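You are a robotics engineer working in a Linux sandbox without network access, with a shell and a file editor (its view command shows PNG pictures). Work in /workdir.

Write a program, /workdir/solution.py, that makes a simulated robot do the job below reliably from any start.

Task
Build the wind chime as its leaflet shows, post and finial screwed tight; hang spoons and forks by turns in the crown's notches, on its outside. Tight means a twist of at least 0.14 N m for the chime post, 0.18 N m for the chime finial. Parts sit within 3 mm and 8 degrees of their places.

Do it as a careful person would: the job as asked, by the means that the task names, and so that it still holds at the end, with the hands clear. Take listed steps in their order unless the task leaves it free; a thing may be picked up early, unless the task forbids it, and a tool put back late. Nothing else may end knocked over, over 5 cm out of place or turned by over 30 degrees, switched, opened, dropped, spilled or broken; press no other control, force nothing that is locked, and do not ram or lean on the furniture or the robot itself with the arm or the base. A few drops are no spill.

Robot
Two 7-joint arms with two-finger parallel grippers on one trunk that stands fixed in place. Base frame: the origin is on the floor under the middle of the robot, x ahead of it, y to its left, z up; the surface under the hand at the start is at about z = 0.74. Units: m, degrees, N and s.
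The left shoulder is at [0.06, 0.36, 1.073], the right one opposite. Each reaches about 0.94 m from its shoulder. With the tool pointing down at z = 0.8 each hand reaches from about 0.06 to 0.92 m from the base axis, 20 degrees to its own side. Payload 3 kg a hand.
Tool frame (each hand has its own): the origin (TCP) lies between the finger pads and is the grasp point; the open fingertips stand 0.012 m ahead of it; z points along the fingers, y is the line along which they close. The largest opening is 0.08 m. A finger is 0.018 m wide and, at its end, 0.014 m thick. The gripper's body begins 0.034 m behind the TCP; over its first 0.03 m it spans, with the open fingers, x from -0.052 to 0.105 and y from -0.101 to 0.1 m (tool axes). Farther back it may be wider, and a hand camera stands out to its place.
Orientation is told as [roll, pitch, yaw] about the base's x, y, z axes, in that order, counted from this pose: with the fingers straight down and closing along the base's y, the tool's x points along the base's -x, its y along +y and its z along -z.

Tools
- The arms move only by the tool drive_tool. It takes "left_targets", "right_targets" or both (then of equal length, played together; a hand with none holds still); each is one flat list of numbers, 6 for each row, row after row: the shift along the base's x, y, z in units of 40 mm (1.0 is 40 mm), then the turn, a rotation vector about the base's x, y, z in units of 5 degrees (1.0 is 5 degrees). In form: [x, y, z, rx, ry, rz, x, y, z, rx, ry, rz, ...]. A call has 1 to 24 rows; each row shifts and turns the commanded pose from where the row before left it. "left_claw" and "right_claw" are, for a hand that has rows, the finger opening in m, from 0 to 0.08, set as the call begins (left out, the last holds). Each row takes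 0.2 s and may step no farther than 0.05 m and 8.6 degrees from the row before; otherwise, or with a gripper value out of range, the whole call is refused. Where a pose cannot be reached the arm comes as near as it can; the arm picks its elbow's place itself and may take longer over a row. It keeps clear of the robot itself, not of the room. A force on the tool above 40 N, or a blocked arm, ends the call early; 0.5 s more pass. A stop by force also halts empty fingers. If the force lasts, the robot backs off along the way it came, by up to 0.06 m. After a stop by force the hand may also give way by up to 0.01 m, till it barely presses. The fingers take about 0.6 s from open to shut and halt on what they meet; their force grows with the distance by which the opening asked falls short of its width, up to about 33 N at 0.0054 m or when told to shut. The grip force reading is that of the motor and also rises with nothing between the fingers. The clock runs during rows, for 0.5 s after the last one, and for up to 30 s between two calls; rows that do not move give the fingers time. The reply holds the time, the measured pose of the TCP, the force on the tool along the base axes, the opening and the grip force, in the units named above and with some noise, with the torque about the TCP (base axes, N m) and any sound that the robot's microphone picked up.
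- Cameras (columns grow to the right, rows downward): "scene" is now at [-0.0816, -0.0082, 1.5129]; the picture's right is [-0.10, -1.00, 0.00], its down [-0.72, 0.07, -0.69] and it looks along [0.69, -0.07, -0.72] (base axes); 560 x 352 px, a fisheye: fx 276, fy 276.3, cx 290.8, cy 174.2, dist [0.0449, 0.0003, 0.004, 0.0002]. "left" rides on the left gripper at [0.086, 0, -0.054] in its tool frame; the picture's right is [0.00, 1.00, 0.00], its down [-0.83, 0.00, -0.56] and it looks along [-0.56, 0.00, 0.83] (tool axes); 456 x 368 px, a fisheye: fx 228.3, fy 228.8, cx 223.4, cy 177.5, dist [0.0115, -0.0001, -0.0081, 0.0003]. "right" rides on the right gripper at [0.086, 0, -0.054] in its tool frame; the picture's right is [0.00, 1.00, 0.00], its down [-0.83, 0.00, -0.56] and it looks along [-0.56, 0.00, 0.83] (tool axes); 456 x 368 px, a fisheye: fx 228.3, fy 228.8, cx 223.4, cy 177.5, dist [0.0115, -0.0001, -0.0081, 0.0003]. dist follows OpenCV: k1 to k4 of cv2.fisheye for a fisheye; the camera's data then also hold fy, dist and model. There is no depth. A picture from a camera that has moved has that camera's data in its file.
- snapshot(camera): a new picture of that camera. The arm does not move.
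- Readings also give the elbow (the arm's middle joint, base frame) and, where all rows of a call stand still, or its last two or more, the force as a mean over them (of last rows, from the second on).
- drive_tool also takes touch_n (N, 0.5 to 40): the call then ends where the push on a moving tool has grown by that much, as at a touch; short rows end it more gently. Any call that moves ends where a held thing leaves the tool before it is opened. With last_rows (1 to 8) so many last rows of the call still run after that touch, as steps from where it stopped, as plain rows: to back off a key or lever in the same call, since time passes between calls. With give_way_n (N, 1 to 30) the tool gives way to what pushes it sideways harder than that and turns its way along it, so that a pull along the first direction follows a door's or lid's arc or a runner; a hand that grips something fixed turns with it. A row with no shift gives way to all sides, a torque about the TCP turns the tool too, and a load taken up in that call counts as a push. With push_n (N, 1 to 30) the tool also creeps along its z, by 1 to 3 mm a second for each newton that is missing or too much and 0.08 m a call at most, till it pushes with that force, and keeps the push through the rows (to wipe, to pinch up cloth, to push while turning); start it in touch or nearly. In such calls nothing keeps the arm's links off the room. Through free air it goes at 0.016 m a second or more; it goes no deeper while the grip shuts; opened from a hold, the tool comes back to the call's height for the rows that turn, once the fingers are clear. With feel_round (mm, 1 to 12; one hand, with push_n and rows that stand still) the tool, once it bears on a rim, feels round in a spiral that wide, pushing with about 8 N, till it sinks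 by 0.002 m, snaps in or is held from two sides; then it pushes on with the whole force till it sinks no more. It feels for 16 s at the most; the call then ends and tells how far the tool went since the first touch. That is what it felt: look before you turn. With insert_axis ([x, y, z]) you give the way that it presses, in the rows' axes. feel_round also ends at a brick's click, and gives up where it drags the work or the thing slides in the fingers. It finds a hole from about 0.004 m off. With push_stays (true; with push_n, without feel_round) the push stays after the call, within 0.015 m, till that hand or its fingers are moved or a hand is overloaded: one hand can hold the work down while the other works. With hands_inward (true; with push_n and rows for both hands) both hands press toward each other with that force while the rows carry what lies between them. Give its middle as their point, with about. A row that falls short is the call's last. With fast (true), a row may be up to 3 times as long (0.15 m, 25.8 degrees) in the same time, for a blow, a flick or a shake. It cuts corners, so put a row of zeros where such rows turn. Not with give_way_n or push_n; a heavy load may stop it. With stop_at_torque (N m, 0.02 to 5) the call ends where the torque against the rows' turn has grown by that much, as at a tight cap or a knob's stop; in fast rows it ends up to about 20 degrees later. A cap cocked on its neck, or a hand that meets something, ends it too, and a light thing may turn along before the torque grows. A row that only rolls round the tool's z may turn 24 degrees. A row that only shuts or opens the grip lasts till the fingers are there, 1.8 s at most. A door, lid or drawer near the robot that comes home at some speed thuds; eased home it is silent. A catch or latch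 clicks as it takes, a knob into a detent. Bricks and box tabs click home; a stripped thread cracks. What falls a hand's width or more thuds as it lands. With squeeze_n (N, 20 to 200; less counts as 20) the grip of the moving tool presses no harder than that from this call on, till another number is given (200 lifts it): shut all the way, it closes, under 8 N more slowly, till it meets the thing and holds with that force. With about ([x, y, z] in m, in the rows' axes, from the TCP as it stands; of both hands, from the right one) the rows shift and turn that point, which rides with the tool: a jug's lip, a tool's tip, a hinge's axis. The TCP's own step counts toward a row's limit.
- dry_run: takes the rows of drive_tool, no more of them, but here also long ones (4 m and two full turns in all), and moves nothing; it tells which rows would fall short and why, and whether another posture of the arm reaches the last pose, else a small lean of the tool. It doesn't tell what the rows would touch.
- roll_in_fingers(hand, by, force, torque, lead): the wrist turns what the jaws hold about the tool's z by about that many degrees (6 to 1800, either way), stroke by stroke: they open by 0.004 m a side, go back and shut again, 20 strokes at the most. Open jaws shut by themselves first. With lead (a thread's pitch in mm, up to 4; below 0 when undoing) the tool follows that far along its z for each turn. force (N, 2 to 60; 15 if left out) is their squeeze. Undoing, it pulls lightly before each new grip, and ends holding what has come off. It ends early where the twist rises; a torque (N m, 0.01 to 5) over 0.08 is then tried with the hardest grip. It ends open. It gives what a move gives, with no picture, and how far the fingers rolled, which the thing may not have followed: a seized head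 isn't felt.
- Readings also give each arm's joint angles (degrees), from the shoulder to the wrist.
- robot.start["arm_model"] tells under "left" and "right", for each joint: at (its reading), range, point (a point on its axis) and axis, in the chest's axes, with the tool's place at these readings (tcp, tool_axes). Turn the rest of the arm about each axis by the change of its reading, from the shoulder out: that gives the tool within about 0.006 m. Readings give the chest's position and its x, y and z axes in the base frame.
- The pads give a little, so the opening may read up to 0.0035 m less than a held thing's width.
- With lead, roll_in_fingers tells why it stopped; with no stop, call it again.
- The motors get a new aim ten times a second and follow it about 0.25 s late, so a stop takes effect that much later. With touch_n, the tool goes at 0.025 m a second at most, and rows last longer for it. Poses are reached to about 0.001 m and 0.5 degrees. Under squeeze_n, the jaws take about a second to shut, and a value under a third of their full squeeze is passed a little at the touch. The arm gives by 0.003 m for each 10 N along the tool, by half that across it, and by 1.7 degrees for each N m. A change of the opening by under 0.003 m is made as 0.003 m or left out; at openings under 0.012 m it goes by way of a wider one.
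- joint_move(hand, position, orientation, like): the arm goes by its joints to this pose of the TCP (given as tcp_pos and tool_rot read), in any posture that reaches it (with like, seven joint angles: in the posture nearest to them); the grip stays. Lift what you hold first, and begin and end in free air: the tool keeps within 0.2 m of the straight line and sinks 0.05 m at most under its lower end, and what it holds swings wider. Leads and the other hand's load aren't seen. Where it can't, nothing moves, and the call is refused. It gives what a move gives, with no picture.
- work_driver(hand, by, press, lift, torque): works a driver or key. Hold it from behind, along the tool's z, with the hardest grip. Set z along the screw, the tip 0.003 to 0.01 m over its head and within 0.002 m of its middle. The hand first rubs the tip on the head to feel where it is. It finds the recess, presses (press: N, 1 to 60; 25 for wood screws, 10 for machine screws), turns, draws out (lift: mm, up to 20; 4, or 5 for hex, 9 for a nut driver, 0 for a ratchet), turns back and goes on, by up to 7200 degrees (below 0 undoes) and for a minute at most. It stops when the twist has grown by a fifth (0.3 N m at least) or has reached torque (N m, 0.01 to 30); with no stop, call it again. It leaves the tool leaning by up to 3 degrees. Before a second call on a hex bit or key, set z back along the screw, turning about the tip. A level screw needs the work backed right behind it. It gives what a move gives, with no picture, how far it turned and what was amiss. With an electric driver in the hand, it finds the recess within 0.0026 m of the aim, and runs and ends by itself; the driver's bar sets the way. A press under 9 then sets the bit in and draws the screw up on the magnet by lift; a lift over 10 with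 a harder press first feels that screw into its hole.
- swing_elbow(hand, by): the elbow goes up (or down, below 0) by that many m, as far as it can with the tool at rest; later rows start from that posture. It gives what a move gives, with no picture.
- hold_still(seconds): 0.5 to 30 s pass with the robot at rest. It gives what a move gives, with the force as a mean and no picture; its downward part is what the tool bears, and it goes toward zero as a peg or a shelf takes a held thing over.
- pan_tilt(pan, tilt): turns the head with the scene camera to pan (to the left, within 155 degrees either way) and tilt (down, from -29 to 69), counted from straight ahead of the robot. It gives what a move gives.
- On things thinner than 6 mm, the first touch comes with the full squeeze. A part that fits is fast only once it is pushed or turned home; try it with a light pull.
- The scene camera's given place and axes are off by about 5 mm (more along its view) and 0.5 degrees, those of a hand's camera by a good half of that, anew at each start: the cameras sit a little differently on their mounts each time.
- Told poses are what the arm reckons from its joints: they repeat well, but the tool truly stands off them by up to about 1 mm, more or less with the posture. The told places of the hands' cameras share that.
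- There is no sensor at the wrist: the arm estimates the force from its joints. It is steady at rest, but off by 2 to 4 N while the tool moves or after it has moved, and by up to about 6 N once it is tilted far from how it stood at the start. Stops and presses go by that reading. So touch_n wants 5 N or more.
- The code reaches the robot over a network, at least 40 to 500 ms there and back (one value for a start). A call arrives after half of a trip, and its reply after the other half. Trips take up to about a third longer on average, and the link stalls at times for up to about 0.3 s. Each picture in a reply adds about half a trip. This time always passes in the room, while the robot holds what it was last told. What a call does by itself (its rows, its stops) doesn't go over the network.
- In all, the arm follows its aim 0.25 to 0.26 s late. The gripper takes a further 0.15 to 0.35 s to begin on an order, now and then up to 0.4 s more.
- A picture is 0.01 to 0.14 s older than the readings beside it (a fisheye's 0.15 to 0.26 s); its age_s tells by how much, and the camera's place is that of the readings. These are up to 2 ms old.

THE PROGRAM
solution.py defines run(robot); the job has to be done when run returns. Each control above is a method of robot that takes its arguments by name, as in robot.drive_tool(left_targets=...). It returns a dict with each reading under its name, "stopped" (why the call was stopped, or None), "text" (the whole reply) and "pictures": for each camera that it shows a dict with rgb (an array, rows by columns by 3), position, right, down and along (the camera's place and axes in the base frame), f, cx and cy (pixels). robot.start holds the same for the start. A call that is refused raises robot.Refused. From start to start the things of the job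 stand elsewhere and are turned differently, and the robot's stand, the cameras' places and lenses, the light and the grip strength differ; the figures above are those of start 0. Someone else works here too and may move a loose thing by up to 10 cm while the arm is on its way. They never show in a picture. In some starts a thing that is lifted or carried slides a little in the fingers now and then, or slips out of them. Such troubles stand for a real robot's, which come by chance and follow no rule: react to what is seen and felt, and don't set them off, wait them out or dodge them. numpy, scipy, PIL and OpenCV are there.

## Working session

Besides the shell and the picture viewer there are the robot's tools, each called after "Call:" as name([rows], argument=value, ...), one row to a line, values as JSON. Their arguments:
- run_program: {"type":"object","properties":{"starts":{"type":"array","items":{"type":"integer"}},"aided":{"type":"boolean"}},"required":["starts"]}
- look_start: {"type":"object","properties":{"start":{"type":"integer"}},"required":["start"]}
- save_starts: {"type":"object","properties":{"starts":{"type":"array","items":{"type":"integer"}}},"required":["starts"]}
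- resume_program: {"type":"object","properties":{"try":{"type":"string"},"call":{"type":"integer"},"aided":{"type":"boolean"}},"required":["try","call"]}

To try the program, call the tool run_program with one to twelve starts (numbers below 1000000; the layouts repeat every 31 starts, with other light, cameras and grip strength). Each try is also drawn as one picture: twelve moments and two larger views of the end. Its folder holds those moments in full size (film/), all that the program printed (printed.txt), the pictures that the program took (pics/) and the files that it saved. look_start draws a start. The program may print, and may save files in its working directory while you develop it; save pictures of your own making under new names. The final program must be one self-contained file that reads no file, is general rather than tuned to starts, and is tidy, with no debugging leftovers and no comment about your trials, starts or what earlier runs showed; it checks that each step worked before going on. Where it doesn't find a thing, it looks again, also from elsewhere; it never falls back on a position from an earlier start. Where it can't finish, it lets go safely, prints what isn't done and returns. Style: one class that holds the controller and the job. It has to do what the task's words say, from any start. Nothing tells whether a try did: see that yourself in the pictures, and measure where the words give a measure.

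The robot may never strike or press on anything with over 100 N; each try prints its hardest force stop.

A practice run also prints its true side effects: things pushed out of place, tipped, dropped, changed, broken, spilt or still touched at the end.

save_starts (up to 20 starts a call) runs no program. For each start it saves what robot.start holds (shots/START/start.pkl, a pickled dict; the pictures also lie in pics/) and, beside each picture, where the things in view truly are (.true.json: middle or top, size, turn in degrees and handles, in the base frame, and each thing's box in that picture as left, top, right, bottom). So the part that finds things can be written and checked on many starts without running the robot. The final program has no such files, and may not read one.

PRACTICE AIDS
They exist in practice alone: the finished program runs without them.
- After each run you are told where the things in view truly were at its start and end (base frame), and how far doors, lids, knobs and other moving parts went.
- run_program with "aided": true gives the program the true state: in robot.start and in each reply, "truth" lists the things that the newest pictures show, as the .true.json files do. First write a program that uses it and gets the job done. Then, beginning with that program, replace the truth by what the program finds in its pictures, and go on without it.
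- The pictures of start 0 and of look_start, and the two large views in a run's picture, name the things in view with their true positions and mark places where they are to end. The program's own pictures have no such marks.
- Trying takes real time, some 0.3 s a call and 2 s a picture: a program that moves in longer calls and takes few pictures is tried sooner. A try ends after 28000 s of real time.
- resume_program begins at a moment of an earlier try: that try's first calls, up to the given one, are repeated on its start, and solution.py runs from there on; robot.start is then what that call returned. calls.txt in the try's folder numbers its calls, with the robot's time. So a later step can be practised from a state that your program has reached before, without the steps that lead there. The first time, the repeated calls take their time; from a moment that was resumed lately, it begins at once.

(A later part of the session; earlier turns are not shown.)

```bash
cd /workdir; cat src/e_robot.py
```

```text
# ---------------------------------------------------------------- the controller

SIDE = {"left": 1, "right": -1}
SURVEY = {"left": [(0.50, 0.33, 1.02, 0, 0), (0.50, 0.10, 1.0, 0, 0), (0.62, 0.2, 1.04, 0, -25)],
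          "right": [(0.48, -0.4, 1.0, 0, 0), (0.64, -0.36, 1.04, 0, -25), (0.48, -0.2, 1.0, 0, 0)]}
# Where the hands pass a spoon or fork to each other, and the heading from the right hand to the left.
MEETING, ACROSS = np.array([0.55, -0.08, 1.1]), 100
EMPTY = 0.0008  # the opening under which shut fingers hold nothing
WORK_AREA = (0.48, -0.6), (0.97, 0.55)
HOMES = {"board": ((0.55, -0.1), (0.95, 0.5)), "rack": ((0.55, -0.6), (0.95, -0.1))}
# What each hand has to find, what it first takes its bearings from, and its turned views as (yaw, y).
LOOKOUT = {"left": (["board", "crown", "foot", "tube", "disc", "bead 1", "bead 2", "post", "dome", "finial"],
                    ["board", "crown", "foot", "tube"], [(-60, 0.34), (60, 0.05)]),
           "right": (["rack"], ["foot", "rack"], [(60, -0.37), (-60, -0.12)])}


class WindChime:
    def __init__(self, robot):
        self.robot = robot
        self.reading = robot.start
        self.shoulder, self.mount, self.cloth, self.views = {}, {}, {}, {}
        for hand in SIDE:
            picture, (tcp, tool) = robot.start["pictures"][hand], self.pose(hand)
            axes = np.array([picture[key] for key in ("right", "down", "along")]) @ tool
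            self.mount[hand] = [(picture["position"] - tcp) @ tool, Rotation.from_matrix(axes).as_matrix()]
            self.shoulder[hand] = np.add(robot.start["chest position"], robot.start["arm_model"][hand]["point"][1])
        self.things = {}  # by name, in the base frame
        self.held = {}  # by hand, in the tool frame
        self.built = []  # the names of what sits on the foot
        self.racked = set(SLOTS)  # the names of what hangs in the rack
        self.lost = []  # the hands and names of what has slipped and is yet to be found
        self.vacated = []  # places and radii where the first pictures show things that may be moved
        self.misses = collections.Counter()  # by name, how often a fallen thing was reached for in vain
        self.notches = {}  # for each spoon and fork, the yaw at which the right hand hooks it on
        self.doubtful = {"finial"}  # the names of parts that may rest in any way
        self.studied = []  # the hands whose cameras are closely calibrated
        self.wall = min(self.pose("right")[0][1] - 0.11, -0.53)  # how far to the right the room is known to be free

    # ------------------------------------------------------------ moving

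    def pose(self, hand):
        tool = Rotation.from_euler("xyz", self.reading[hand + "_tool_rot"], degrees=True).as_matrix()
        return np.array(self.reading[hand + "_tcp_pos"]), tool @ FINGERS_DOWN

    def outward(self, hand, place):
        return bearing(place - self.shoulder[hand])

    def attitude(self, hand):
        """The hand's yaw, counted on as far as its wrist is wound, and its lean."""
        tcp, tool = self.pose(hand)
        forearm, bend, wrist = self.reading[hand + "_joint angles"][4:]
        wound = self.outward(hand, tcp) + SIDE[hand] * (wrist + forearm * np.cos(np.radians(bend)))
        yaw = wound + wrap(bearing(tool[:, 1]) - 90 - wound)
        return np.array([yaw, np.degrees(np.arctan2(tool[:, 2] @ heading(yaw), -tool[2, 2]))])

    def width(self, hand):
        return self.reading[hand + "_width"]

    def drive(self, hand, rows, width=None, **options):
        """Plays rows of shifts (m) and turns (degrees); tells whether they ran to their end without a touch."""
        goal = self.pose(hand)[0] + np.sum(rows, axis=0)[:3]
        rows = np.array(rows) / [0.04, 0.04, 0.04, 5, 5, 5]
        if width is not None and hand not in self.held:
            options[hand + "_claw"] = width
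        for first in range(0, len(rows), 24):
            options[hand + "_targets"] = rows[first:first + 24].ravel().tolist()
            self.reading = self.robot.drive_tool(**options)
            self.check_grip(hand)
            if "leant on" in self.reading["text"]:
                raise RuntimeError(f"the {hand} arm touches something")
            if "asked" in (self.reading["stopped"] or ""):
                return False
            if self.reading["stopped"]:
                raise RuntimeError(f"the {hand} hand met something")
        if np.linalg.norm(self.pose(hand)[0] - goal) > 0.012:
            raise RuntimeError(f"the {hand} arm fell short")
        return True

    def shift(self, hand, by, pace=0.01, **options):
        count = int(np.linalg.norm(by) / pace) + 1
        return self.drive(hand, [[*np.divide(by, count), 0, 0, 0]] * count + [[0] * 6], **options)

    def move(self, hand, place, attitude=None, point=np.zeros(3), pace=0.04, spin=7.0, **options):
        """Takes a point of the tool straight to a place while the hand turns to a yaw and lean."""
        (tcp, tool), first = self.pose(hand), self.attitude(hand)
        last = first if attitude is None else np.array(attitude, float)
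        slant, start = rotation_vector(tool @ stance(*first).T), tcp + tool @ point
        degrees = np.linalg.norm(last - first) + np.linalg.norm(slant)
        if hand in self.held:
            pace, spin = min(pace, 0.012), min(spin, 4)
        count = int(max(np.linalg.norm(place - start) / pace, degrees / spin)) + 1
        rows = []
        for share in np.linspace(0, 1, count + 1)[1:]:
            next_tool = turn(slant, 1 - share) @ stance(*(first + share * (last - first)))
            next_tcp = start + share * (place - start) - next_tool @ point
            rows.append([*(next_tcp - tcp), *rotation_vector(next_tool @ tool.T)])
            tcp, tool = next_tcp, next_tool
        return self.drive(hand, rows + [[0] * 6], **options)

    def settle(self, hand, place, attitude=None, point=np.zeros(3), **options):
        """Like move, and then takes out what the arm fell short."""
        if not self.move(hand, place, attitude, point, **options):
            return False
        for _ in range(3):
            tcp, tool = self.pose(hand)
            miss = place - tcp - tool @ point
            if np.hypot(np.linalg.norm(miss[:2]), miss[2] / 2) < 0.4 * MM:
                break
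            self.shift(hand, 0.7 * miss)
        return np.linalg.norm(miss) < 3 * MM

    def fingers(self, hand, width):
        self.drive(hand, [[0] * 6] * 5, width)

    def twist(self, hand):
        """Waits a moment; gives the torque on the tool about the vertical."""
        self.reading = self.robot.hold_still(seconds=1.0)
        return self.reading[hand + "_ft_torque"][2]

    # ------------------------------------------------------------ keeping clear

    def reaches(self, hand, place, tool, stretch=0.0):
        return np.linalg.norm(forearm(self.shoulder[hand], place, tool)[0] - self.shoulder[hand]) < 0.703 + stretch

    def bends_back(self, hand, place, tool):
        """Tells whether the wrist is straight or bent back; turning there would wind the forearm to its stop."""
        along = forearm(self.shoulder[hand], place, tool)[1]
        side = heading(self.outward(hand, place) + 90)
        return abs(tool[:, 2] @ side) < 0.26 and np.cross(along, tool[:, 2]) @ side < 0.2

    def floor(self, points, margin=0.001):
        """The height of the table, the board or the rack's base under points."""
        return TABLE + sum(height * (inside(self.things[name], points) > -margin)
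                           for name, height in (("board", 0.008), ("rack", 0.01)) if name in self.things)

    def obstacles(self, ignore=()):
        clouds = [surface(thing) - 0.003 * UP * (name == "board")
                  for name, thing in self.things.items() if name not in ignore]
        return np.vstack(clouds + [np.zeros((1, 3))])

    def boxes(self, hand, width):
        boxes = hand_boxes(width)
        if hand in self.held:
            points = surface(self.held[hand])
            slices = [points[points[:, 0] // 0.025 == k] for k in np.unique(points[:, 0] // 0.025)]
            boxes = np.vstack([boxes, [np.stack([part.min(0), part.max(0)], 1) for part in slices]])
        return boxes

    def off_wall(self, hand, boxes, tcp, tool):
        balls = forearm_balls(self.shoulder[hand], tcp, tool)
        return min(corners(boxes, tcp, tool)[:, 1].min(), balls[:, 1].min() - 0.05) - self.wall

    def room(self, hand, boxes, tcp, tool, points):
        """How far the hand and the forearm stay from the wall and the points."""
        ends, balls = corners(boxes, tcp, tool), forearm_balls(self.shoulder[hand], tcp, tool)
        if (ends[:, 2] < self.floor(ends, 0.004) + 0.0005).any():
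            return 0.0
        return min(gap(boxes, tcp, tool, points), self.off_wall(hand, boxes, tcp, tool) + 0.011,
                   spatial.distance.cdist(balls, points[points[:, 2] > 0.8]).min(initial=1) - 0.062)

    def headroom(self, hand, boxes, tcp, tool, points):
        """The least room on the way straight up."""
        return min(self.room(hand, boxes, tcp + rise * UP, tool, points) for rise in np.arange(0, 0.25, 0.02))

    def best_grip(self, hand, places, boxes, options, ignore=(), aslant=False):
        """Of the (yaw, lean) options, the one with most room at the places and above them, or else behind the tool.

        Gives it with a small shift of the grasp point that keeps the fingers off the floor and off edges.
        """
        points, best = self.obstacles(ignore), (-1, None)
        for (yaw, lean), back in itertools.product(options, (0, 0.003, -0.003)):
            tool, wound = stance(yaw, lean), yaw - self.outward(hand, places[0])
            ends = corners(boxes, places[0] - back * heading(yaw), tool)
            rise = max((self.floor(ends, 0.004) + 0.0015 - ends[:, 2]).max(), 0)
            offset = rise * UP - back * heading(yaw)
            straight = self.bends_back(hand, places[0], tool)
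            cost = 1e-5 * abs(wound) + 1e-4 * abs(lean) + abs(back) + rise + 0.004 * straight
            if rise > places[0][2] - ends[::len(boxes), 2].min() - 0.0025 or not -115 < -SIDE[hand] * wound < 205 or 0.014 - cost < best[0]:
                continue
            out = -tool[:, 2] if aslant else UP
            if all(self.reaches(hand, place + h * out, tool, 0.008 * aslant) and not self.bends_back(hand, place + h * out, tool) * aslant
                   for place in places for h in (0, 0.08)):
                room = min(self.room(hand, boxes, place + offset + h * out, tool, points)
                           for place in places for h in (0, 0.02, 0.05, 0.09, 0.14))
                if room > 0.003 and min(room, 0.014) - cost > best[0]:
                    best = min(room, 0.014) - cost, ((yaw, lean), offset)
        return best[1]

    def all_round(self, hand, place, leans):
        return [(self.outward(hand, place) + SIDE[hand] * a, lean) for a in range(-190, 101, 10) for lean in leans]

    def ceiling(self, hand, way):
        """How high the hand gets over a waypoint (place and attitude); 0 if it is out of reach."""
        return next((z for z in np.arange(1.35, 0.75, -0.01)
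                     if self.reaches(hand, at_height(way, z), stance(*way[3:]))), 0)

    def route(self, hand, place, attitude, width):
        """Waypoints that lead from above the hand to above a pose, over or round all things."""
        tcp = self.pose(hand)[0]
        first, last = np.r_[tcp, self.attitude(hand)], np.r_[place, attitude]
        boxes, points = self.boxes(hand, max(self.width(hand), width or 0)), self.obstacles()
        detours = [[first + share * (last - first) + np.r_[far * heading(bearing(place - tcp) + aside), 0, 0]]
                   for far in (0.08, 0.18) for aside in range(0, 360, 45) for share in (0.5, 0.9, 0.1)]
        detours.sort(key=lambda via: apart(via[0], first) + apart(via[0], last))
        for margin, via in itertools.product((0.015, 0.004), [[]] + detours):
            ways = np.array([first, *via, last])
            lowest, highest = ways[:, 2].copy(), np.array([self.ceiling(hand, way) for way in ways])
            if not highest[1:-1].all():
                continue
            for level in np.arange(lowest.max(), max(highest.max(), lowest.max()) + 0.01, 0.015):
                ways[:, 2] = np.maximum(np.minimum(level, highest), lowest)
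                path = ((way[:3], stance(*way[3:])) for a, b in zip(ways, ways[1:])
                        for way in np.linspace(a, b, int(np.abs((b - a) / (0.02, 0.02, 0.02, 8, 8)).max()) + 2))
                if all(self.reaches(hand, *pose, 0.012) and not self.bends_back(hand, *pose)
                       and self.room(hand, boxes, *pose, points) > margin for pose in path):
                    return list(ways)
        raise RuntimeError(f"the {hand} hand finds no free way")

    def travel(self, hand, place, attitude, width=None):
        """Goes to a pose over and round all things."""
        for way in self.route(hand, place, attitude, width) + [np.r_[place, attitude]]:
            if np.any(np.abs(way - np.r_[self.pose(hand)[0], self.attitude(hand)]) > [0.002, 0.002, 0.002, 1, 1]):
                self.move(hand, way[:3], way[3:], width=width)

    def hover(self, hand, place, attitude, width=None):
        """Goes as near to a pose as it is free and within reach."""
        boxes, points, tool = self.boxes(hand, width or self.width(hand)), self.obstacles(), stance(*attitude)
        place = np.array(place, float)
        for _ in range(100):
            if self.off_wall(hand, boxes, place, tool) < 0.005:
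                place[1] += 0.005
            elif not self.reaches(hand, place, tool):
                place -= 0.01 * heading(self.outward(hand, place))
            elif self.room(hand, boxes, place, tool, points) < 0.015:
                place += 0.01 * UP
            else:
                break
        self.travel(hand, place, attitude, width)

    def askew(self, hand):
        """How far the upper arm or the forearm is twisted; that grows as the hand goes round."""
        angles = np.abs(self.reading[hand + "_joint angles"])
        return max(angles[2], angles[4] - 30)

    def raise_elbow(self, hand):
        """Brings the elbow back over the arm if it has swung aside, so that the forearm is where it is reckoned."""
        if self.askew(hand) > 25:
            self.reading = self.robot.swing_elbow(hand=hand, by=0.1)

    def park(self, hand):
        """Takes an empty hand out of the way; it goes the last bit by its joints, to get the elbow over the arm."""
        side = SIDE[hand]
        places = [[0.42, max(0.45 * side, self.wall + 0.13), 1.05]]
        if hand in self.held or np.linalg.norm(self.pose(hand)[0] - places[0]) < 0.02:
            return
        try:
            self.travel(hand, np.array([0.5, 0.34 * side, 1.07]), (0, 0))
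        except RuntimeError:
            if self.pose(hand)[0][2] < 1.06:
                raise
        if self.askew(hand) > 50:
            places.insert(0, [0.5, 0.3 * side, 1.15])
            self.move(hand, np.array(places[0]))
        for place in places:
            wound = -side * self.outward(hand, place)
            self.reading = self.robot.joint_move(hand=hand, position=place, orientation=[0, 0, 0],
                                                 like=[wound, -30, 0, 150, 0, 60, wound])

    # ------------------------------------------------------------ seeing

    def look(self, hand):
        picture = self.robot.snapshot(camera=hand)["pictures"][hand]
        return make_view(picture, *self.pose(hand), self.width(hand), self.mount[hand], self.cloth.get(hand))

    def overview(self, hand):
        self.park(hand)
        views = []
        for x, y, z, yaw, lean in SURVEY[hand]:
            self.hover(hand, (x, y, z), (yaw, lean))
            views.append(self.look(hand))
        self.cloth.setdefault(hand, np.median([view["cloth"] for view in views], axis=0))
        return views

    def look_round(self, hand, place):
        """Three views of what lies under a place, from round about it."""
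        views = []
        for wound in (-130, -40, 50):
            yaw = self.outward(hand, place) + SIDE[hand] * wound
            self.hover(hand, place + 0.02 * heading(yaw), (yaw, 0), 0.08)
            views.append(self.look(hand))
        return views

    def note(self, name, thing):
        """Keeps a thing's place, and with it that of whatever stands on it."""
        if name == "foot":
            for other in self.built:
                self.things[other]["place"] = self.things[other]["place"] + thing["place"] - self.things[name]["place"]
        if name == "rack":
            for other in self.racked:
                self.things[other] = in_rack(thing, other)
        self.things[name] = thing

    def guesses(self, views, kind, low, high, fallen):
        """How and where between two corners a thing may rest, and how well the colours speak for that."""
        shape = SHAPES[kind]
        if shape["colour"] == "wood":
            for place, yaw, score in oblong_candidates(views, shape, low, high, 5):
                yield new_thing(kind, place, yaw), score
            return
        for place, score in round_candidates(views, shape, low, high, 5):
            for guess in upright_guesses(kind, at_height(place, self.floor(place))):
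                yield guess, score
        if fallen and "half" in shape:
            for place, yaw, score in oblong_candidates(views, shape, np.maximum(low, (0, -0.3)), high, 3):
                for toward in (yaw, yaw + 180):
                    yield tipped(new_thing(kind, place), toward, 92 if kind == "post" else 90, self.floor(place)), score

    def identify(self, views, name, low, high, fallen=False, least=0.55):
        """Looks for a thing between two corners, where no other is known; tells whether it is there."""
        kind, best = name.split()[0], (least, None)
        others = [thing for other, thing in self.things.items()
                  if other != name and "rings" in thing["shape"] and "rings" in SHAPES[kind]
                  and (not fallen or other == "foot" or thing["shape"]["colour"] == SHAPES[kind]["colour"])]
        for guess, score in self.guesses(views, kind, low, high, fallen):
            if any(apart(surface(guess).mean(0), thing["place"]) < radius_of(thing) + 0.008 for thing in others):
                continue
            if kind == "finial":
                thing = finial_pose(views, guess, guess["place"][2], True)
            else:
                thing = relocate(views, guess, 5, 1.5, *looseness(guess), count=7 if "wires" in guess["shape"] else 19)
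            if kind in ("post", "tube"):
                axis = np.linspace(point_of(thing, 0.01), point_of(thing, 2 * thing["shape"]["half"][0] - 0.01), 20)
                total, seen = colour_plan(views, thing["shape"]["colour"], axis[None])
                score = total.sum() / (seen.sum() + 5) - 0.3 * (not stands(thing))
            merit = thing["support"] + 0.5 * score
            print("   cand", name, guess["place"].round(3), round(float(score), 2), round(thing["support"], 2), thing["axes"][:, 2].round(2))  # DEV
            if merit > best[0]:
                best = merit, thing
        if best[1]:
            self.note(name, best[1])
        return best[1] is not None

    def search(self, hand, name):
        """Finds a thing anew: first round where it was, then all over the table."""
        if name in self.racked:
            name = "rack"
        if name in SLOTS:
            return self.find_fallen(name)
        if name.split()[0] in TILTS:
            self.doubtful.add(name)
        if name in self.things:
            middle, views = self.things[name]["place"], []
            yaw = self.outward(hand, middle)
            for aside in (-0.06, 0.06):
                self.hover(hand, at_height(middle, 1.0) - 0.06 * heading(yaw) + aside * heading(yaw + 90), (yaw, 0))
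                views.append(self.look(hand))
            least = {"finial": 0.4, "post": 0.6, "rack": 0.6, "board": 0.6}.get(name, 0.8)
            if self.identify(views, name, middle[:2] - 0.14, middle[:2] + 0.14, True, least):
                return
        for eye in sorted(SIDE, key=lambda other: other != hand):
            if eye != hand:
                self.park(hand)
            found = self.identify(self.overview(eye), name, *WORK_AREA, True)
            if eye != hand:
                self.park(eye)
            if found:
                return
        raise RuntimeError(f"the {name} is not to be found")

    def fallen_pieces(self, views, name, middle, reach):
        """How a spoon or fork may have come to rest within some reach of a place, the likeliest first."""
        kind = name.split()[0]
        guesses = list(leaning_guesses(kind, self.things["rack"]))
        for place, yaw, _ in oblong_candidates(views, SHAPES[kind], middle[:2] - reach, middle[:2] + reach, 4):
            guesses += lying_guesses(kind, at_height(place, self.floor(place)), yaw)
        guesses = [guess for guess in guesses
                   if apart(middle_of(guess), middle) < 1.5 * reach and apart(middle_of(guess), self.shoulder["right"]) < 0.83]
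        return [piece for piece in fallen_poses(views, guesses)
                if all(np.linalg.norm(middle_of(piece) - middle_of(self.things[other])) > 0.02 for other in self.racked)]

    def find_fallen(self, name):
        """Finds a spoon or fork that hangs nowhere: first round where it was, then all over the table."""
        middle = at_height(middle_of(self.things[name]), TABLE)
        self.things[name] = toppled(name.split()[0], middle, 0, 90, 0)
        for reach in (0.2, 0.5):
            views = self.look_round("right", at_height(middle, 0.97)) if reach < 0.5 else self.overview("right")
            for guess in self.fallen_pieces(views, name, middle, reach)[:3]:
                print("  guess", middle_of(guess), round(guess["merit"], 2), attitude_along(guess))  # DEV
                self.things[name] = guess
                close = self.look_round("right", middle_of(guess) + 0.09 * UP)
                for piece in self.fallen_pieces(close, name, middle_of(guess), 0.04)[:1]:
                    print("  fallen", middle_of(piece), round(piece["merit"], 2), attitude_along(piece))  # DEV
                    self.things[name] = piece
                    if piece["merit"] > 0.68:
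                        return
        self.things[name] = toppled(name.split()[0], middle, 0, 90, 0)
        raise RuntimeError(f"the {name} is not to be found")

    def study(self, name):
        """Sees from three sides, close by, how a part rests, if that is in doubt."""
        for _ in range(3):
            if name not in self.doubtful:
                return
            thing = self.things[name]
            middle = point_of(thing, KNURL) if name == "finial" else middle_of(thing)
            views = self.look_round("left", middle + (0.045 if thing["kind"] in ("finial", "bead") else 0.07) * UP)
            floors = np.unique(self.floor(middle + np.array([0.006 * heading(a) for a in range(0, 360, 45)])))
            thing = max((resting_pose(views, thing, floor) for floor in floors), key=lambda other: other["support"])
            print("  study", name, thing["place"], round(bearing(thing["axes"][:, 2])), round(np.degrees(np.arccos(thing["axes"][2, 2]))), round(thing["support"], 2))  # DEV
            if thing["support"] > (0.5 if name == "finial" else 0.4):
                self.things[name] = thing
                self.doubtful.remove(name)
            else:
                self.search("left", name)

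    def follow(self, views, thing):
        """Fits a loose thing anew as the hand comes nearer; its support tells whether it is still there."""
        if "views" in thing:
            there = overlap([colour_window(views[-1], "brass", point_of(thing, KNURL))], thing) ** 2
            return dict(finial_pose(thing["views"] + views, thing, thing["floor"], False), support=there)
        if len(views) == 1:
            return relocate(views, thing, 3, 0.7, *looseness(thing))
        return relocate(views, thing, 2, 0.7, *looseness(thing), count=7, lifts=(0, -2.5, 2.5))

    def grounded(self, thing):
        """A thing as it was seen, but no lower than the table or the board lets it be."""
        points = surface(thing)
        return dict(thing, place=thing["place"] + max(np.min(self.floor(points)) - points[:, 2].min(), 0) * UP)

    def calibrate(self, hand, views, names):
        """Finds how the hand's camera truly sits, from things seen with the hand turned variously."""
        names, mount = [name for name in names if name in self.things], list(self.mount[hand])
        things = [dict(self.things[name]) for name in names]
        for name, thing in zip(names, things):
            thing["place"] = at_height(thing["place"], TABLE if name == "rack" else self.floor(thing["place"]))
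            thing["slack"] = slack_of(6, 0.3, 0, looseness(thing)[1])
        fit(views, things, (6, 5, 4, 3, 3, 2, 2, 1.5), mount)
        print("mount", hand, (mount[0] * 1000).round(2), [round(t["support"], 2) for t in things], things[0]["place"])  # DEV
        if max((thing["support"] for thing in things), default=0) < 0.5:
            return False
        self.mount[hand] = mount
        for name, thing in zip(names, things):
            self.note(name, thing)
        return True

    def find_wall(self, views):
        """Takes the wall to stand where the cloth ends on the right."""
        grid = ground_grid((0.58, -0.9), (0.95, -0.3), 0.005) + TABLE * UP
        cloth, seen = colour_plan(views, "cloth", grid)
        self.wall = min(grid[0, np.cumsum(0.5 - cloth.sum(0) / (seen.sum(0) + 1)).argmax() + 1, 1], -0.53)
        print("wall", self.wall)  # DEV

    def survey(self):
        """Finds all things of the job."""
        for hand in SIDE:
            self.move(hand, at_height(self.pose(hand)[0], 1.08), width=0.08)
        self.park("right")
        for hand, (names, marks, extra) in LOOKOUT.items():
            views = self.views[hand] = self.overview(hand)
            for name in marks:
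                if name not in self.things:
                    self.identify(views, name, *HOMES.get(name, WORK_AREA))
            for yaw, y in extra:
                self.hover(hand, (0.66, y, 1.04), (yaw, 0))
                views.append(self.look(hand))
            self.calibrate(hand, views, marks[hand == "left":])
            for name in names:
                if name not in self.things or name == "board":
                    if not self.identify(views, name, *HOMES.get(name, WORK_AREA)):
                        self.search(hand, name)
            if hand == "right":
                self.find_wall(views)
            self.park(hand)
        self.vacated = [(self.things["foot"]["place"], 0.078), (self.things["finial"]["place"], 0.04)]
```

```bash
cd /workdir; sed -n 1,470p src/f_job.py
```

```text
    # ------------------------------------------------------------ taking hold and letting go

    def in_hand(self, hand):
        return carried(self.held[hand], *self.pose(hand))

    def note_held(self, hand, thing):
        """Keeps how a thing lies in the hand; the fingers have centred it."""
        tcp, tool = self.pose(hand)
        held = dict(without(thing, "fallen", "laid"), place=(thing["place"] - tcp) @ tool, axes=tool.T @ thing["axes"])
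        held["axes"] = turn(np.cross(held["axes"][:, 2], (0, 1, 0)), -np.degrees(held["axes"][1, 2])) @ held["axes"]
        held["place"] = (grasp_point(thing) - tcp) @ tool * (1, 0, 1) - grasp_point(held) + held["place"]
        self.held[hand] = held

    def holds(self, hand, thing):
        return self.width(hand) > EMPTY and abs(self.width(hand) + 0.001 - grip_of(thing)[1]) < 0.0035

    def check_grip(self, hand):
        """Notices when a held thing has left the fingers or has turned in them."""
        held = self.held.get(hand)
        if held is None or self.holds(hand, held):
            return
        self.reading = self.robot.hold_still(seconds=1.0)
        if self.width(hand) > EMPTY and apart(self.pose(hand)[0], self.things.get("foot", self.in_hand(hand))["place"]) > 0.03:
            held["grip"] = grip_of(held)[0], self.width(hand) + 0.001
            raise RuntimeError(f"the {held['name']} has turned in the fingers")
        self.lost.append((hand, self.let_go(hand)))
        raise RuntimeError(f"the {held['name']} slipped out of the fingers")

    def let_go(self, hand):
        """Counts the held thing among the others again; gives its name."""
        thing = self.in_hand(hand)
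        if thing.pop("views", None):
            self.doubtful.add("finial")
        del self.held[hand]
        self.things[thing["name"]] = without(thing, "grip")
        return thing["name"]

    def release(self, hand):
        name = self.let_go(hand)
        self.fingers(hand, self.width(hand) + 0.014)
        return name

    def close_in(self, hand, name, plan):
        """Brings the open fingers round a thing, watching it; tells whether they got there."""
        self.study(name)
        if self.askew(hand) > 35:
            self.park(hand)
        thing, views = self.things[name], []
        grip = plan(thing)
        if grip is None:
            return False
        self.hover(hand, grasp_point(thing) + 0.075 * UP, grip[0], 0.08)
        if "fallen" in thing:
            self.raise_elbow(hand)
        for rise in (0.03, 0, None):
            views.append(self.look(hand))
            thing = self.follow(views, thing)
            print("  close", name, thing["place"].round(4), thing["axes"][:, 2].round(3), round(thing["support"], 2))  # DEV
            if thing["support"] < (0.27 if "fallen" in thing else 0.35):
                break
            self.note(name, self.grounded(thing))
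            place = grasp_point(self.things[name]) + grip[1]
            if rise is None:
                return self.settle(hand, place, pace=0.002)
            options = dict(pace=0.005, touch_n=7) if rise == 0 else {}
            if not self.move(hand, place + rise * UP, grip[0], width=opening_for(thing), **options):
                break
        self.shift(hand, 0.04 * UP)
        return False

    def shut(self, hand, name):
        """Shuts the fingers; round a lying spoon or fork they first go down till they touch."""
        if name in SLOTS and self.pose(hand)[0][2] < TABLE + 0.03:
            self.shift(hand, -0.006 * UP, pace=0.0006, touch_n=5)
        self.fingers(hand, 0)

    def grasp(self, hand, name, plan):
        """Shuts the fingers on a thing; `plan` gives the grip for the thing as it was last seen."""
        for _ in range(3):
            if self.close_in(hand, name, plan):
                self.shut(hand, name)
                if self.holds(hand, self.things[name]):
                    self.note_held(hand, dict(self.things.pop(name), name=name))
                    return
                self.fingers(hand, opening_for(self.things[name]))
                self.shift(hand, 0.04 * UP)
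            self.search(hand, name)
        raise RuntimeError(f"the {name} could not be grasped")

    def check_held(self, hand, least=0.0):
        """Sees how the held thing has slid or pivoted in the fingers; a change under `least` does not count."""
        before, (tcp, tool) = self.in_hand(hand), self.pose(hand)
        thing = held_pose([self.look(hand)], before)
        print("  held", ((thing["place"] - before["place"]) * 1000).round(1), rotation_vector(thing["axes"] @ before["axes"].T).round(1), round(thing["support"], 2))  # DEV
        if thing["support"] > 0.35 and np.linalg.norm(thing["place"] - before["place"]) >= least:
            self.held[hand] = dict(thing, place=(thing["place"] - tcp) @ tool, axes=tool.T @ thing["axes"])

    def free_ground(self):
        """A grid on the table, and how far from each place the bare cloth reaches."""
        grid = ground_grid((0.42, -0.4), (0.96, 0.6), GRID) + TABLE * UP
        cloth, seen = colour_plan(self.views["left"] + self.views["right"], "cloth", grid)
        free = ndimage.binary_fill_holes(ndimage.median_filter(cloth > 0.3 * seen, 3))
        for place, radius in self.vacated:
            free |= np.linalg.norm(grid - place, axis=-1) < radius
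        free &= (inside(self.things["board"], grid) < 0) & (inside(self.things["rack"], grid) < 0)
        return grid, ndimage.distance_transform_edt(np.pad(free, 1))[1:-1, 1:-1] * GRID

    def put_down(self, hand, chime):
        """Sets what a hand holds on a free patch away from the chime, fit to be taken up again."""
        held = self.held[hand]
        name, lean = held["name"], laying_lean(held, self.attitude(hand)[1])
        (grid, cloth), others = self.free_ground(), spatial.cKDTree(self.obstacles(["board"])[:, :2])
        ground = np.maximum(cloth, inside(self.things["board"], grid))
        spots = grid[::3, ::3].reshape(-1, 3)
        free = np.min([ground[::3, ::3].ravel(), others.query(spots[:, :2])[0], np.linalg.norm(spots - chime, axis=1) / 2 - 0.06,
                       0.8 - np.linalg.norm((spots - self.shoulder[hand])[:, :2], axis=1)], axis=0)
        lowest = (surface(held) @ stance(0, lean).T)[:, 2].min()
        loose = [other for other in ("post", *STACK) if other not in self.built]

        def lies_well(laid):
            points = surface(laid)[:, :2]
            if others.query(points)[0].min() < 0.005:
                return False
            if name in SLOTS:
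                on_ground = ndimage.map_coordinates(ground, (points - grid[0, 0, :2]).T / GRID, order=1).min() > 0.005
                return on_ground and self.piece_grip(name, dict(without(laid, "grip"), fallen=True))
            return "grip" in laid or stands(laid) or self.part_grip(laid, loose)

        for spot in spots[np.argsort(-free)[:120:3]]:
            place = at_height(spot, self.floor(spot) - lowest + 0.002)
            options = [way for way in self.all_round(hand, place, [lean])[::2] if lies_well(carried(held, place, stance(*way)))]
            grip = self.best_grip(hand, [place], hand_boxes(opening_for(held)), options)
            if grip:
                self.hover(hand, place + 0.14 * UP, grip[0])
                self.raise_elbow(hand)
                self.hover(hand, place + 0.03 * UP, grip[0])
                self.move(hand, place + 0.004 * UP, grip[0], pace=0.004, touch_n=8)
                self.shift(hand, -0.008 * UP, pace=0.001, touch_n=5)
                self.things[self.release(hand)]["laid"] = True
                if "grip" in held or name in SLOTS:
                    self.lost.append((hand, name))
                self.shift(hand, 0.04 * UP)
                return
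        raise RuntimeError(f"there is no room to set down the {name}")

    def draw_out(self, hand):
        """Lifts a held thing a little and draws it out from under whatever is over it."""
        self.shift(hand, 0.012 * UP, pace=0.004)
        (tcp, tool), boxes, points = self.pose(hand), self.boxes(hand, self.width(hand)), self.obstacles()

        def merit(way):
            room = min(self.headroom(hand, boxes, tcp + way, tool, points),
                       *(self.room(hand, boxes, tcp + share * way, tool, points) for share in (0.3, 0.5, 0.75)))
            return min(room, 0.008) * self.reaches(hand, tcp + way + 0.1 * UP, tool) - 0.02 * np.linalg.norm(way)

        self.shift(hand, max((far * heading(a) for far in (0, 0.03, 0.06, 0.1) for a in range(0, 360, 20)), key=merit))

    def pinch_ways(self, name):
        """The ways in which either hand can get its fingers round a fallen thing: hand, grip, opening, pose."""
        thing, hands = self.things[name], sorted(SIDE, reverse=name in SLOTS)
        for hand, (grip, opening, yaws) in itertools.product(hands, pinches(thing)):
            place = grasp_point(dict(thing, grip=grip))
            place[2] = max(place[2], self.floor(place) + 0.0055)
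            options = list(itertools.product(yaws, range(-42, 25, 6)))
            way = self.best_grip(hand, [place], hand_boxes(opening), options, [name], True)
            if way:
                yield hand, grip, opening, place + way[1], way[0]

    def fetch(self, name, chime):
        """Pinches a fallen thing that is hemmed in and lays it on a free patch; after a miss it tries another way."""
        ways = list(itertools.islice(self.pinch_ways(name), self.misses[name] + 1))
        if not ways:
            self.lost.append(("right" if name in SLOTS else "left", name))
            raise RuntimeError(f"the {name} is out of reach")
        hand, grip, opening, place, attitude = ways[-1]
        print("  pinch", hand, grip, opening, place, attitude)  # DEV
        out = -stance(*attitude)[:, 2]
        self.misses[name] += 1
        for other in SIDE:
            self.park(other)
        self.lost.append((hand, name))
        self.hover(hand, place + 0.14 * out, attitude, opening)
        self.move(hand, place + 0.14 * out)
        self.raise_elbow(hand)
        self.move(hand, place + 0.03 * out, pace=0.02)
        self.settle(hand, place, pace=0.004, touch_n=7)
        self.shut(hand, name)
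        if self.width(hand) < EMPTY:
            raise RuntimeError(f"the {hand} hand misses the {name}")
        self.lost.pop()
        self.note_held(hand, dict(self.things.pop(name), name=name, grip=(grip[0], self.width(hand) + 0.001)))
        self.draw_out(hand)
        self.put_down(hand, chime)
        self.misses[name] = 0
        self.park(hand)
        self.find_lost()

    def part_grip(self, thing, ignore, leans=(0,)):
        """A grip of the left hand in which a standing, tipped or lying part can be held upright."""
        options = self.all_round("left", thing["place"], leans)
        if thing["kind"] == "crown":
            options = [(yaw + wrap(bearing(thing["axes"][:, 0]) + 22.5 - yaw, 45), lean) for yaw, lean in options]
        if not stands(thing):
            toward, tilt = bearing(thing["axes"][:, 2]), np.degrees(np.arccos(thing["axes"][2, 2]))
            options = [(toward + 180 * k, max(lean - tilt * (-1) ** k, -46))
                       for k in range(-2, 3) for lean in (leans if tilt < 45 else [44]) if -56 < lean - tilt * (-1) ** k < 40]
        return self.best_grip("left", [grasp_point(thing)], hand_boxes(opening_for(thing)), options, ignore)

    def aside_grip(self, thing, ignore):
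        """A grip of the left hand in which a part can be set down again, standing or lying level."""
        options = self.all_round("left", thing["place"], (0, 10, 20))
        if not stands(thing):
            droop = -np.degrees(np.arcsin(thing["axes"][2, 2]))
            options = [(bearing(thing["axes"][:, 2]) + 180 * k, lean) for k in range(-2, 3)
                       for lean in range(-36, 25, 6) if -40 < lean + droop * (-1) ** k < 18]
        return self.best_grip("left", [grasp_point(thing)], hand_boxes(opening_for(thing)), options, ignore)

    def make_room(self, name, plan, chime):
        """Lays aside another part if that is in the way of a grip; tells whether the grip can be had."""
        self.study(name)
        thing = self.things[name]
        if plan(thing, [name]):
            return True
        for other in reversed(STACK):
            if other not in self.built and plan(thing, [name, other]):
                self.lay_aside(other, chime)
                return True
        return False

    def lay_aside(self, name, chime):
        self.study(name)
        if not self.aside_grip(self.things[name], [name]):
            return self.fetch(name, chime)
        self.grasp("left", name, lambda thing: self.aside_grip(thing, [name]))
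        self.shift("left", 0.03 * UP)
        self.put_down("left", chime)

    # ------------------------------------------------------------ the foot

    def spot_margins(self):
        """Places on the table, and by what margin the foot could be pulled to each and built on there."""
        (grid, free), rack = self.free_ground(), self.things["rack"]
        free = free - 0.07
        way = np.linspace(self.things["foot"]["place"], grid, 12)[2:]
        way = ndimage.map_coordinates(free, np.moveaxis((way - grid[0, 0])[..., :2] / GRID, -1, 0), order=1).min(0)
        left, right = (np.linalg.norm((grid - self.shoulder[hand])[..., :2], axis=-1) for hand in SIDE)
        beside_rack = np.linalg.norm(grid - rack["place"] - rack["axes"] @ (-0.04, 0.195, 0), axis=-1)
        margins = [2 * free, 6 * way, 0.775 - left, 0.69 - right, (beside_rack - 0.08) / 2, (-inside(rack, grid) - 0.09) / 2]
        return grid.reshape(-1, 3), np.min(margins, axis=0).ravel()

    def slide_foot(self, spot):
        """Pulls the foot by its stud toward a spot, if it can be with a finger behind the stud."""
        def plan(foot):
            start = grasp_point(foot)
            way = (at_height(spot, start[2]) - start) * (1 if across else min(1, 0.05 / apart(spot, start)))
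            options = self.all_round(hand, start, (0, 10, 20, 26))
            options = [o for o in options if not across or abs(wrap(o[0] - bearing(way) - 90, 180)) < 16]
            return self.best_grip(hand, np.linspace(start, start + way, 4), hand_boxes(opening_for(foot)), options, ["foot"])

        for across, hand in itertools.product((True, False), ("right", "left")):
            if plan(self.things["foot"]):
                if not self.study_foot(hand):
                    return
                self.grasp(hand, "foot", plan)
                way = at_height(spot - self.in_hand(hand)["place"], 0)
                self.shift(hand, 0.002 * UP)
                self.shift(hand, way * (1 if across else min(1, 0.05 / np.linalg.norm(way))), pace=0.008)
                self.release(hand)
                self.shift(hand, 0.07 * UP, pace=0.03)
                self.things["foot"] = new_thing("foot", at_height(self.things["foot"]["place"], TABLE))
                if not self.chime_in_place(self.look(hand)):
                    self.search(hand, "foot")
                self.park(hand)
                return
        raise RuntimeError("the foot's stud is out of reach")

    def chime_in_place(self, view):
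        """Tells whether the foot is within a centimetre of where it was, and follows it if it has shifted."""
        before = self.things["foot"]
        foot = dict(before, behind=[self.things[name] for name in self.built if name in STACK])
        foot = relocate([view], foot, 3, 0.1, count=37)
        print("  chime", ((foot["place"] - before["place"]) * 1000).round(1), round(foot["support"], 2))  # DEV
        if foot["support"] > 0.35 and apart(foot["place"], before["place"]) > 0.0025:
            self.note("foot", dict(before, place=at_height(foot["place"], before["place"][2])))
        return foot["support"] > 0.35

    def study_foot(self, hand):
        """Calibrates a hand's camera closely on the foot, unless that is done; looks for a foot that has gone."""
        if hand in self.studied:
            return True
        foot, views = self.things["foot"]["place"], []
        for wound, lean, back in ((-70, 0, 0), (0, 0, 0), (70, 0, 0), (0, 30, 0.05)):
            yaw = self.outward(hand, foot) + wound
            self.hover(hand, foot + 0.085 * UP - back * heading(yaw), (yaw, lean), 0.08)
            views.append(self.look(hand))
        if self.calibrate(hand, views, ["foot"]):
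            self.studied.append(hand)
        else:
            self.search(hand, "foot")
            self.park(hand)
        return hand in self.studied

    def clear_way(self, spot):
        """Lays aside what is in the foot's way to a spot, and the finial if it would lie under the chime."""
        way = np.linspace(self.things["foot"]["place"], spot, 12)[:, :2]
        for name in STACK:
            points = surface(self.things[name])[:, None, :2]
            crowded = name == "finial" and apart(self.things[name]["place"], spot) < 0.18
            if crowded or np.linalg.norm(points - way, axis=-1).min() < 0.074:
                if self.make_room(name, self.aside_grip, spot):
                    self.lay_aside(name, spot)
                self.park("left")

    def place_foot(self):
        """Brings the foot to where both hands can work all round it."""
        for _ in range(10):
            foot = self.things["foot"]["place"]
            spots, merit = self.spot_margins()
            spot = spots[merit.argmax()]
            print("spot", spot, merit.max().round(3), apart(spot, self.shoulder["right"]))  # DEV
            if merit[np.linalg.norm(spots - foot, axis=1).argmin()] < min(merit.max() - 0.012, 0.01):
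                self.clear_way(spot)
                self.slide_foot(spot)
                continue
            for hand in ("right", "left"):
                self.study_foot(hand)
                self.park(hand)
            if len(self.studied) == 2 and apart(foot, self.things["foot"]["place"]) < 0.01:
                return self.clear_way(self.things["foot"]["place"])
        raise RuntimeError("the foot does not stay where it can be built on")

    # ------------------------------------------------------------ threading

    def take_part(self, name, height):
        """Lifts a part with the left hand so that it can be held upright at a height over the foot."""
        foot = self.things["foot"]["place"]
        over = foot + (height + 0.025 + GRIPS[name.split()[0]][0] * MM) * UP
        yaw = self.outward("left", over)
        leans = [lean for lean in (0, 8, 16, 24, 28) if self.reaches("left", over, stance(yaw, lean))]

        def plan(thing, ignore=(name,)):
            return self.part_grip(thing, ignore, leans)

        if "left" not in self.held:
            for _ in range(3):
                if self.make_room(name, plan, foot):
                    break
                self.make_room(name, self.aside_grip, foot)
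                self.lay_aside(name, foot)
            self.grasp("left", name, plan)
            part, (tcp, tool) = self.in_hand("left"), self.pose("left")
            if name in ("post", "tube") and stands(part):
                self.things.setdefault("peg of the " + name, new_thing("peg", part["place"]))
            elif name == "post":
                heel = part["place"] - 0.012 * UP
                self.move("left", heel, self.upright(self.attitude("left")[0]), (heel - tcp) @ tool)
            self.shift("left", 0.03 * UP)
        yaw -= 45 * (self.upright(yaw)[1] > 35)
        self.carry_near("left", self.upright(yaw))
        self.check_held("left")
        return yaw

    def carry_near(self, hand, attitude):
        """Carries the held thing toward the chime as low as it can, so that it would not fall far."""
        tcp, foot = self.pose(hand)[0], self.things["foot"]["place"]
        self.hover(hand, tcp + max(apart(tcp, foot) - 0.19, 0) * heading(bearing(foot - tcp)), attitude)

    def upright(self, yaw):
        """The attitude at which the part in the left hand stands upright."""
        return yaw, righting_lean(self.held["left"])

    def sight_tip(self, yaw, height, length):
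        """Looks at the stud or the post's tip from two sides, past the next part in the hand."""
        attitude, held = self.upright(yaw), self.held["left"]
        tool = stance(*attitude)

        def hidden(tcp):
            shaft = np.linspace(point_of(foot, height), point_of(foot, height - length / 2), 8)
            return hidden_by(carried(held, tcp, tool), shaft, tcp + tool @ self.mount["left"][0]).sum()

        for _ in range(3):
            foot, views = self.things["foot"], []
            shape = dict(profile=lathe((3.7, (height - length) / MM), (3.7, height / MM))) if length else foot["shape"]
            for side in (1, -1):
                offsets = MM * np.multiply([(0, 55, 25), (-40, 55, 25), (30, 55, 25), (-20, 105, 0)], (1, side, 1))
                places = point_of(foot, height) - tool @ held["place"] + offsets @ turn(UP, yaw).T
                self.hover("left", min(places, key=hidden), attitude)
                views.append(dict(self.look("left"), behind=[self.in_hand("left")] * bool(length)))
            tip = refit(views, relocate(views, dict(foot, shape=shape), 2.5, 0.7, count=37), 1, 0.7, reaches=(1.5, 1.5))
            print("  tip", tip["place"].round(4), round(tip["support"], 2))  # DEV
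            if tip["support"] > 0.35:
                self.note("foot", dict(foot, place=at_height(tip["place"], foot["place"][2])))
                self.check_held("left", 0.0015)
                return point_of(self.things["foot"], height)
            self.search("left", "foot")
        raise RuntimeError("the chime is not to be seen")

    def peck(self, tip, attitude, level, offsets):
        """Lowers the held part's bore past an edge at a level under the tip, trying places round about."""
        held, axes = self.held["left"], turn(UP, attitude[0])
        for way in offsets:
            aim = tip + axes @ way + (0.0045 - level) * UP
            self.settle("left", aim, None if level or way.any() else attitude, held["place"], pace=0.006)
            self.shift("left", -0.011 * UP, pace=0.001, touch_n=5)
            reached = self.in_hand("left")["place"]
            print("  peck", level, (way[:2] * 1000).round(1), ((reached - tip) @ axes * 1000).round(1), self.reading["left_wrist_force"], bool(self.reading["stopped"]))  # DEV
            depth = tip[2] - level - reached[2]
            if depth > 0.0043:
                return at_height(reached, tip[2])
            if depth < -0.0025 and not level:  # the part hangs lower in the fingers than it seemed
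                held["place"] = held["place"] + (depth + 0.0015) * UP @ self.pose("left")[1]
            self.shift("left", (aim[2] - self.in_hand("left")["place"][2]) * UP)
        self.shift("left", 0.03 * UP)
        raise RuntimeError(f"the {held['name']} does not go on")

    def thread(self, name, height, length):
        """Puts a part's bore over the stud or the post's tip; gives the tip and the hand's attitude."""
        yaw = self.take_part(name, height)
        tip = self.sight_tip(yaw, height, length)
        attitude = self.upright(yaw)
        self.move("left", tip + 0.02 * UP, attitude, self.held["left"]["place"])
        return self.peck(tip, attitude, 0, 0.0009 * np.array(LATTICE)), attitude

    def set_on_thread(self, name, height, length):
        """Stands the post or the finial on the first turn of its thread."""
        tip = self.thread(name, height, length)[0]
        self.shift("left", (tip[2] - 0.015 - self.in_hand("left")["place"][2]) * UP, pace=0.001, touch_n=5)
        print("  sunk", (tip - self.in_hand("left")["place"]) * 1000)  # DEV
        if tip[2] - self.in_hand("left")["place"][2] > 0.0125:
            self.shift("left", 0.03 * UP)
            raise RuntimeError(f"the {name} misses its thread")
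        self.release("left")
        self.shift("left", -0.05 * self.pose("left")[1][:, 2])
        self.build_in(name)

    def build_in(self, name):
        """Counts a part as sitting on its seat."""
        yaw = bearing(self.things[name]["axes"][:, 0])
        self.things[name] = new_thing(name.split()[0], point_of(self.things["foot"], SEATS[name] * MM), yaw)
        if name not in self.built:
            self.built.append(name)

    def find_on_post(self, hand, name):
        """Looks for a part at its seat and where it may catch above; tells whether it is on the chime."""
        foot, kind = self.things["foot"], name.split()[0]
        yaw = self.outward(hand, foot["place"])
        self.hover(hand, point_of(foot, POST_TOP + 0.03) - 0.05 * heading(yaw), (yaw, 0), 0.08)
        view = self.look(hand)
        if not self.chime_in_place(view):
            self.search(hand, "foot")
            raise RuntimeError("the chime has been moved")
        foot, seat = self.things["foot"], SEATS[name] * MM
        fits = [refit([view], guess, 1, 3, 0.5 * (kind == "post"), looseness(guess)[1], (5, 4, 3, 2, 2))
                for height in (seat, POST_TOP - LEDGE, POST_TOP)[:1 if kind == "post" else 3]
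                for guess in upright_guesses(kind, point_of(foot, height))]
        merits = [part["support"] + 0.5 * min(tint(view, part), 0.4) for part in fits]
        part, there = fits[np.argmax(merits)], max(merits) > 0.57
        print("  seat", name, ((part["place"] - point_of(foot, seat)) * 1000).round(1), round(part["support"], 2), np.round(merits, 2)[:6])  # DEV
        if name in self.built:
            self.built.remove(name)
        if there:
            self.things[name] = part
            if part["place"][2] < point_of(foot, seat + 0.012)[2]:
                self.build_in(name)
        return there

    def stack_part(self, name):
        """Slides a part down the post to its seat."""
        if name in self.built:
```

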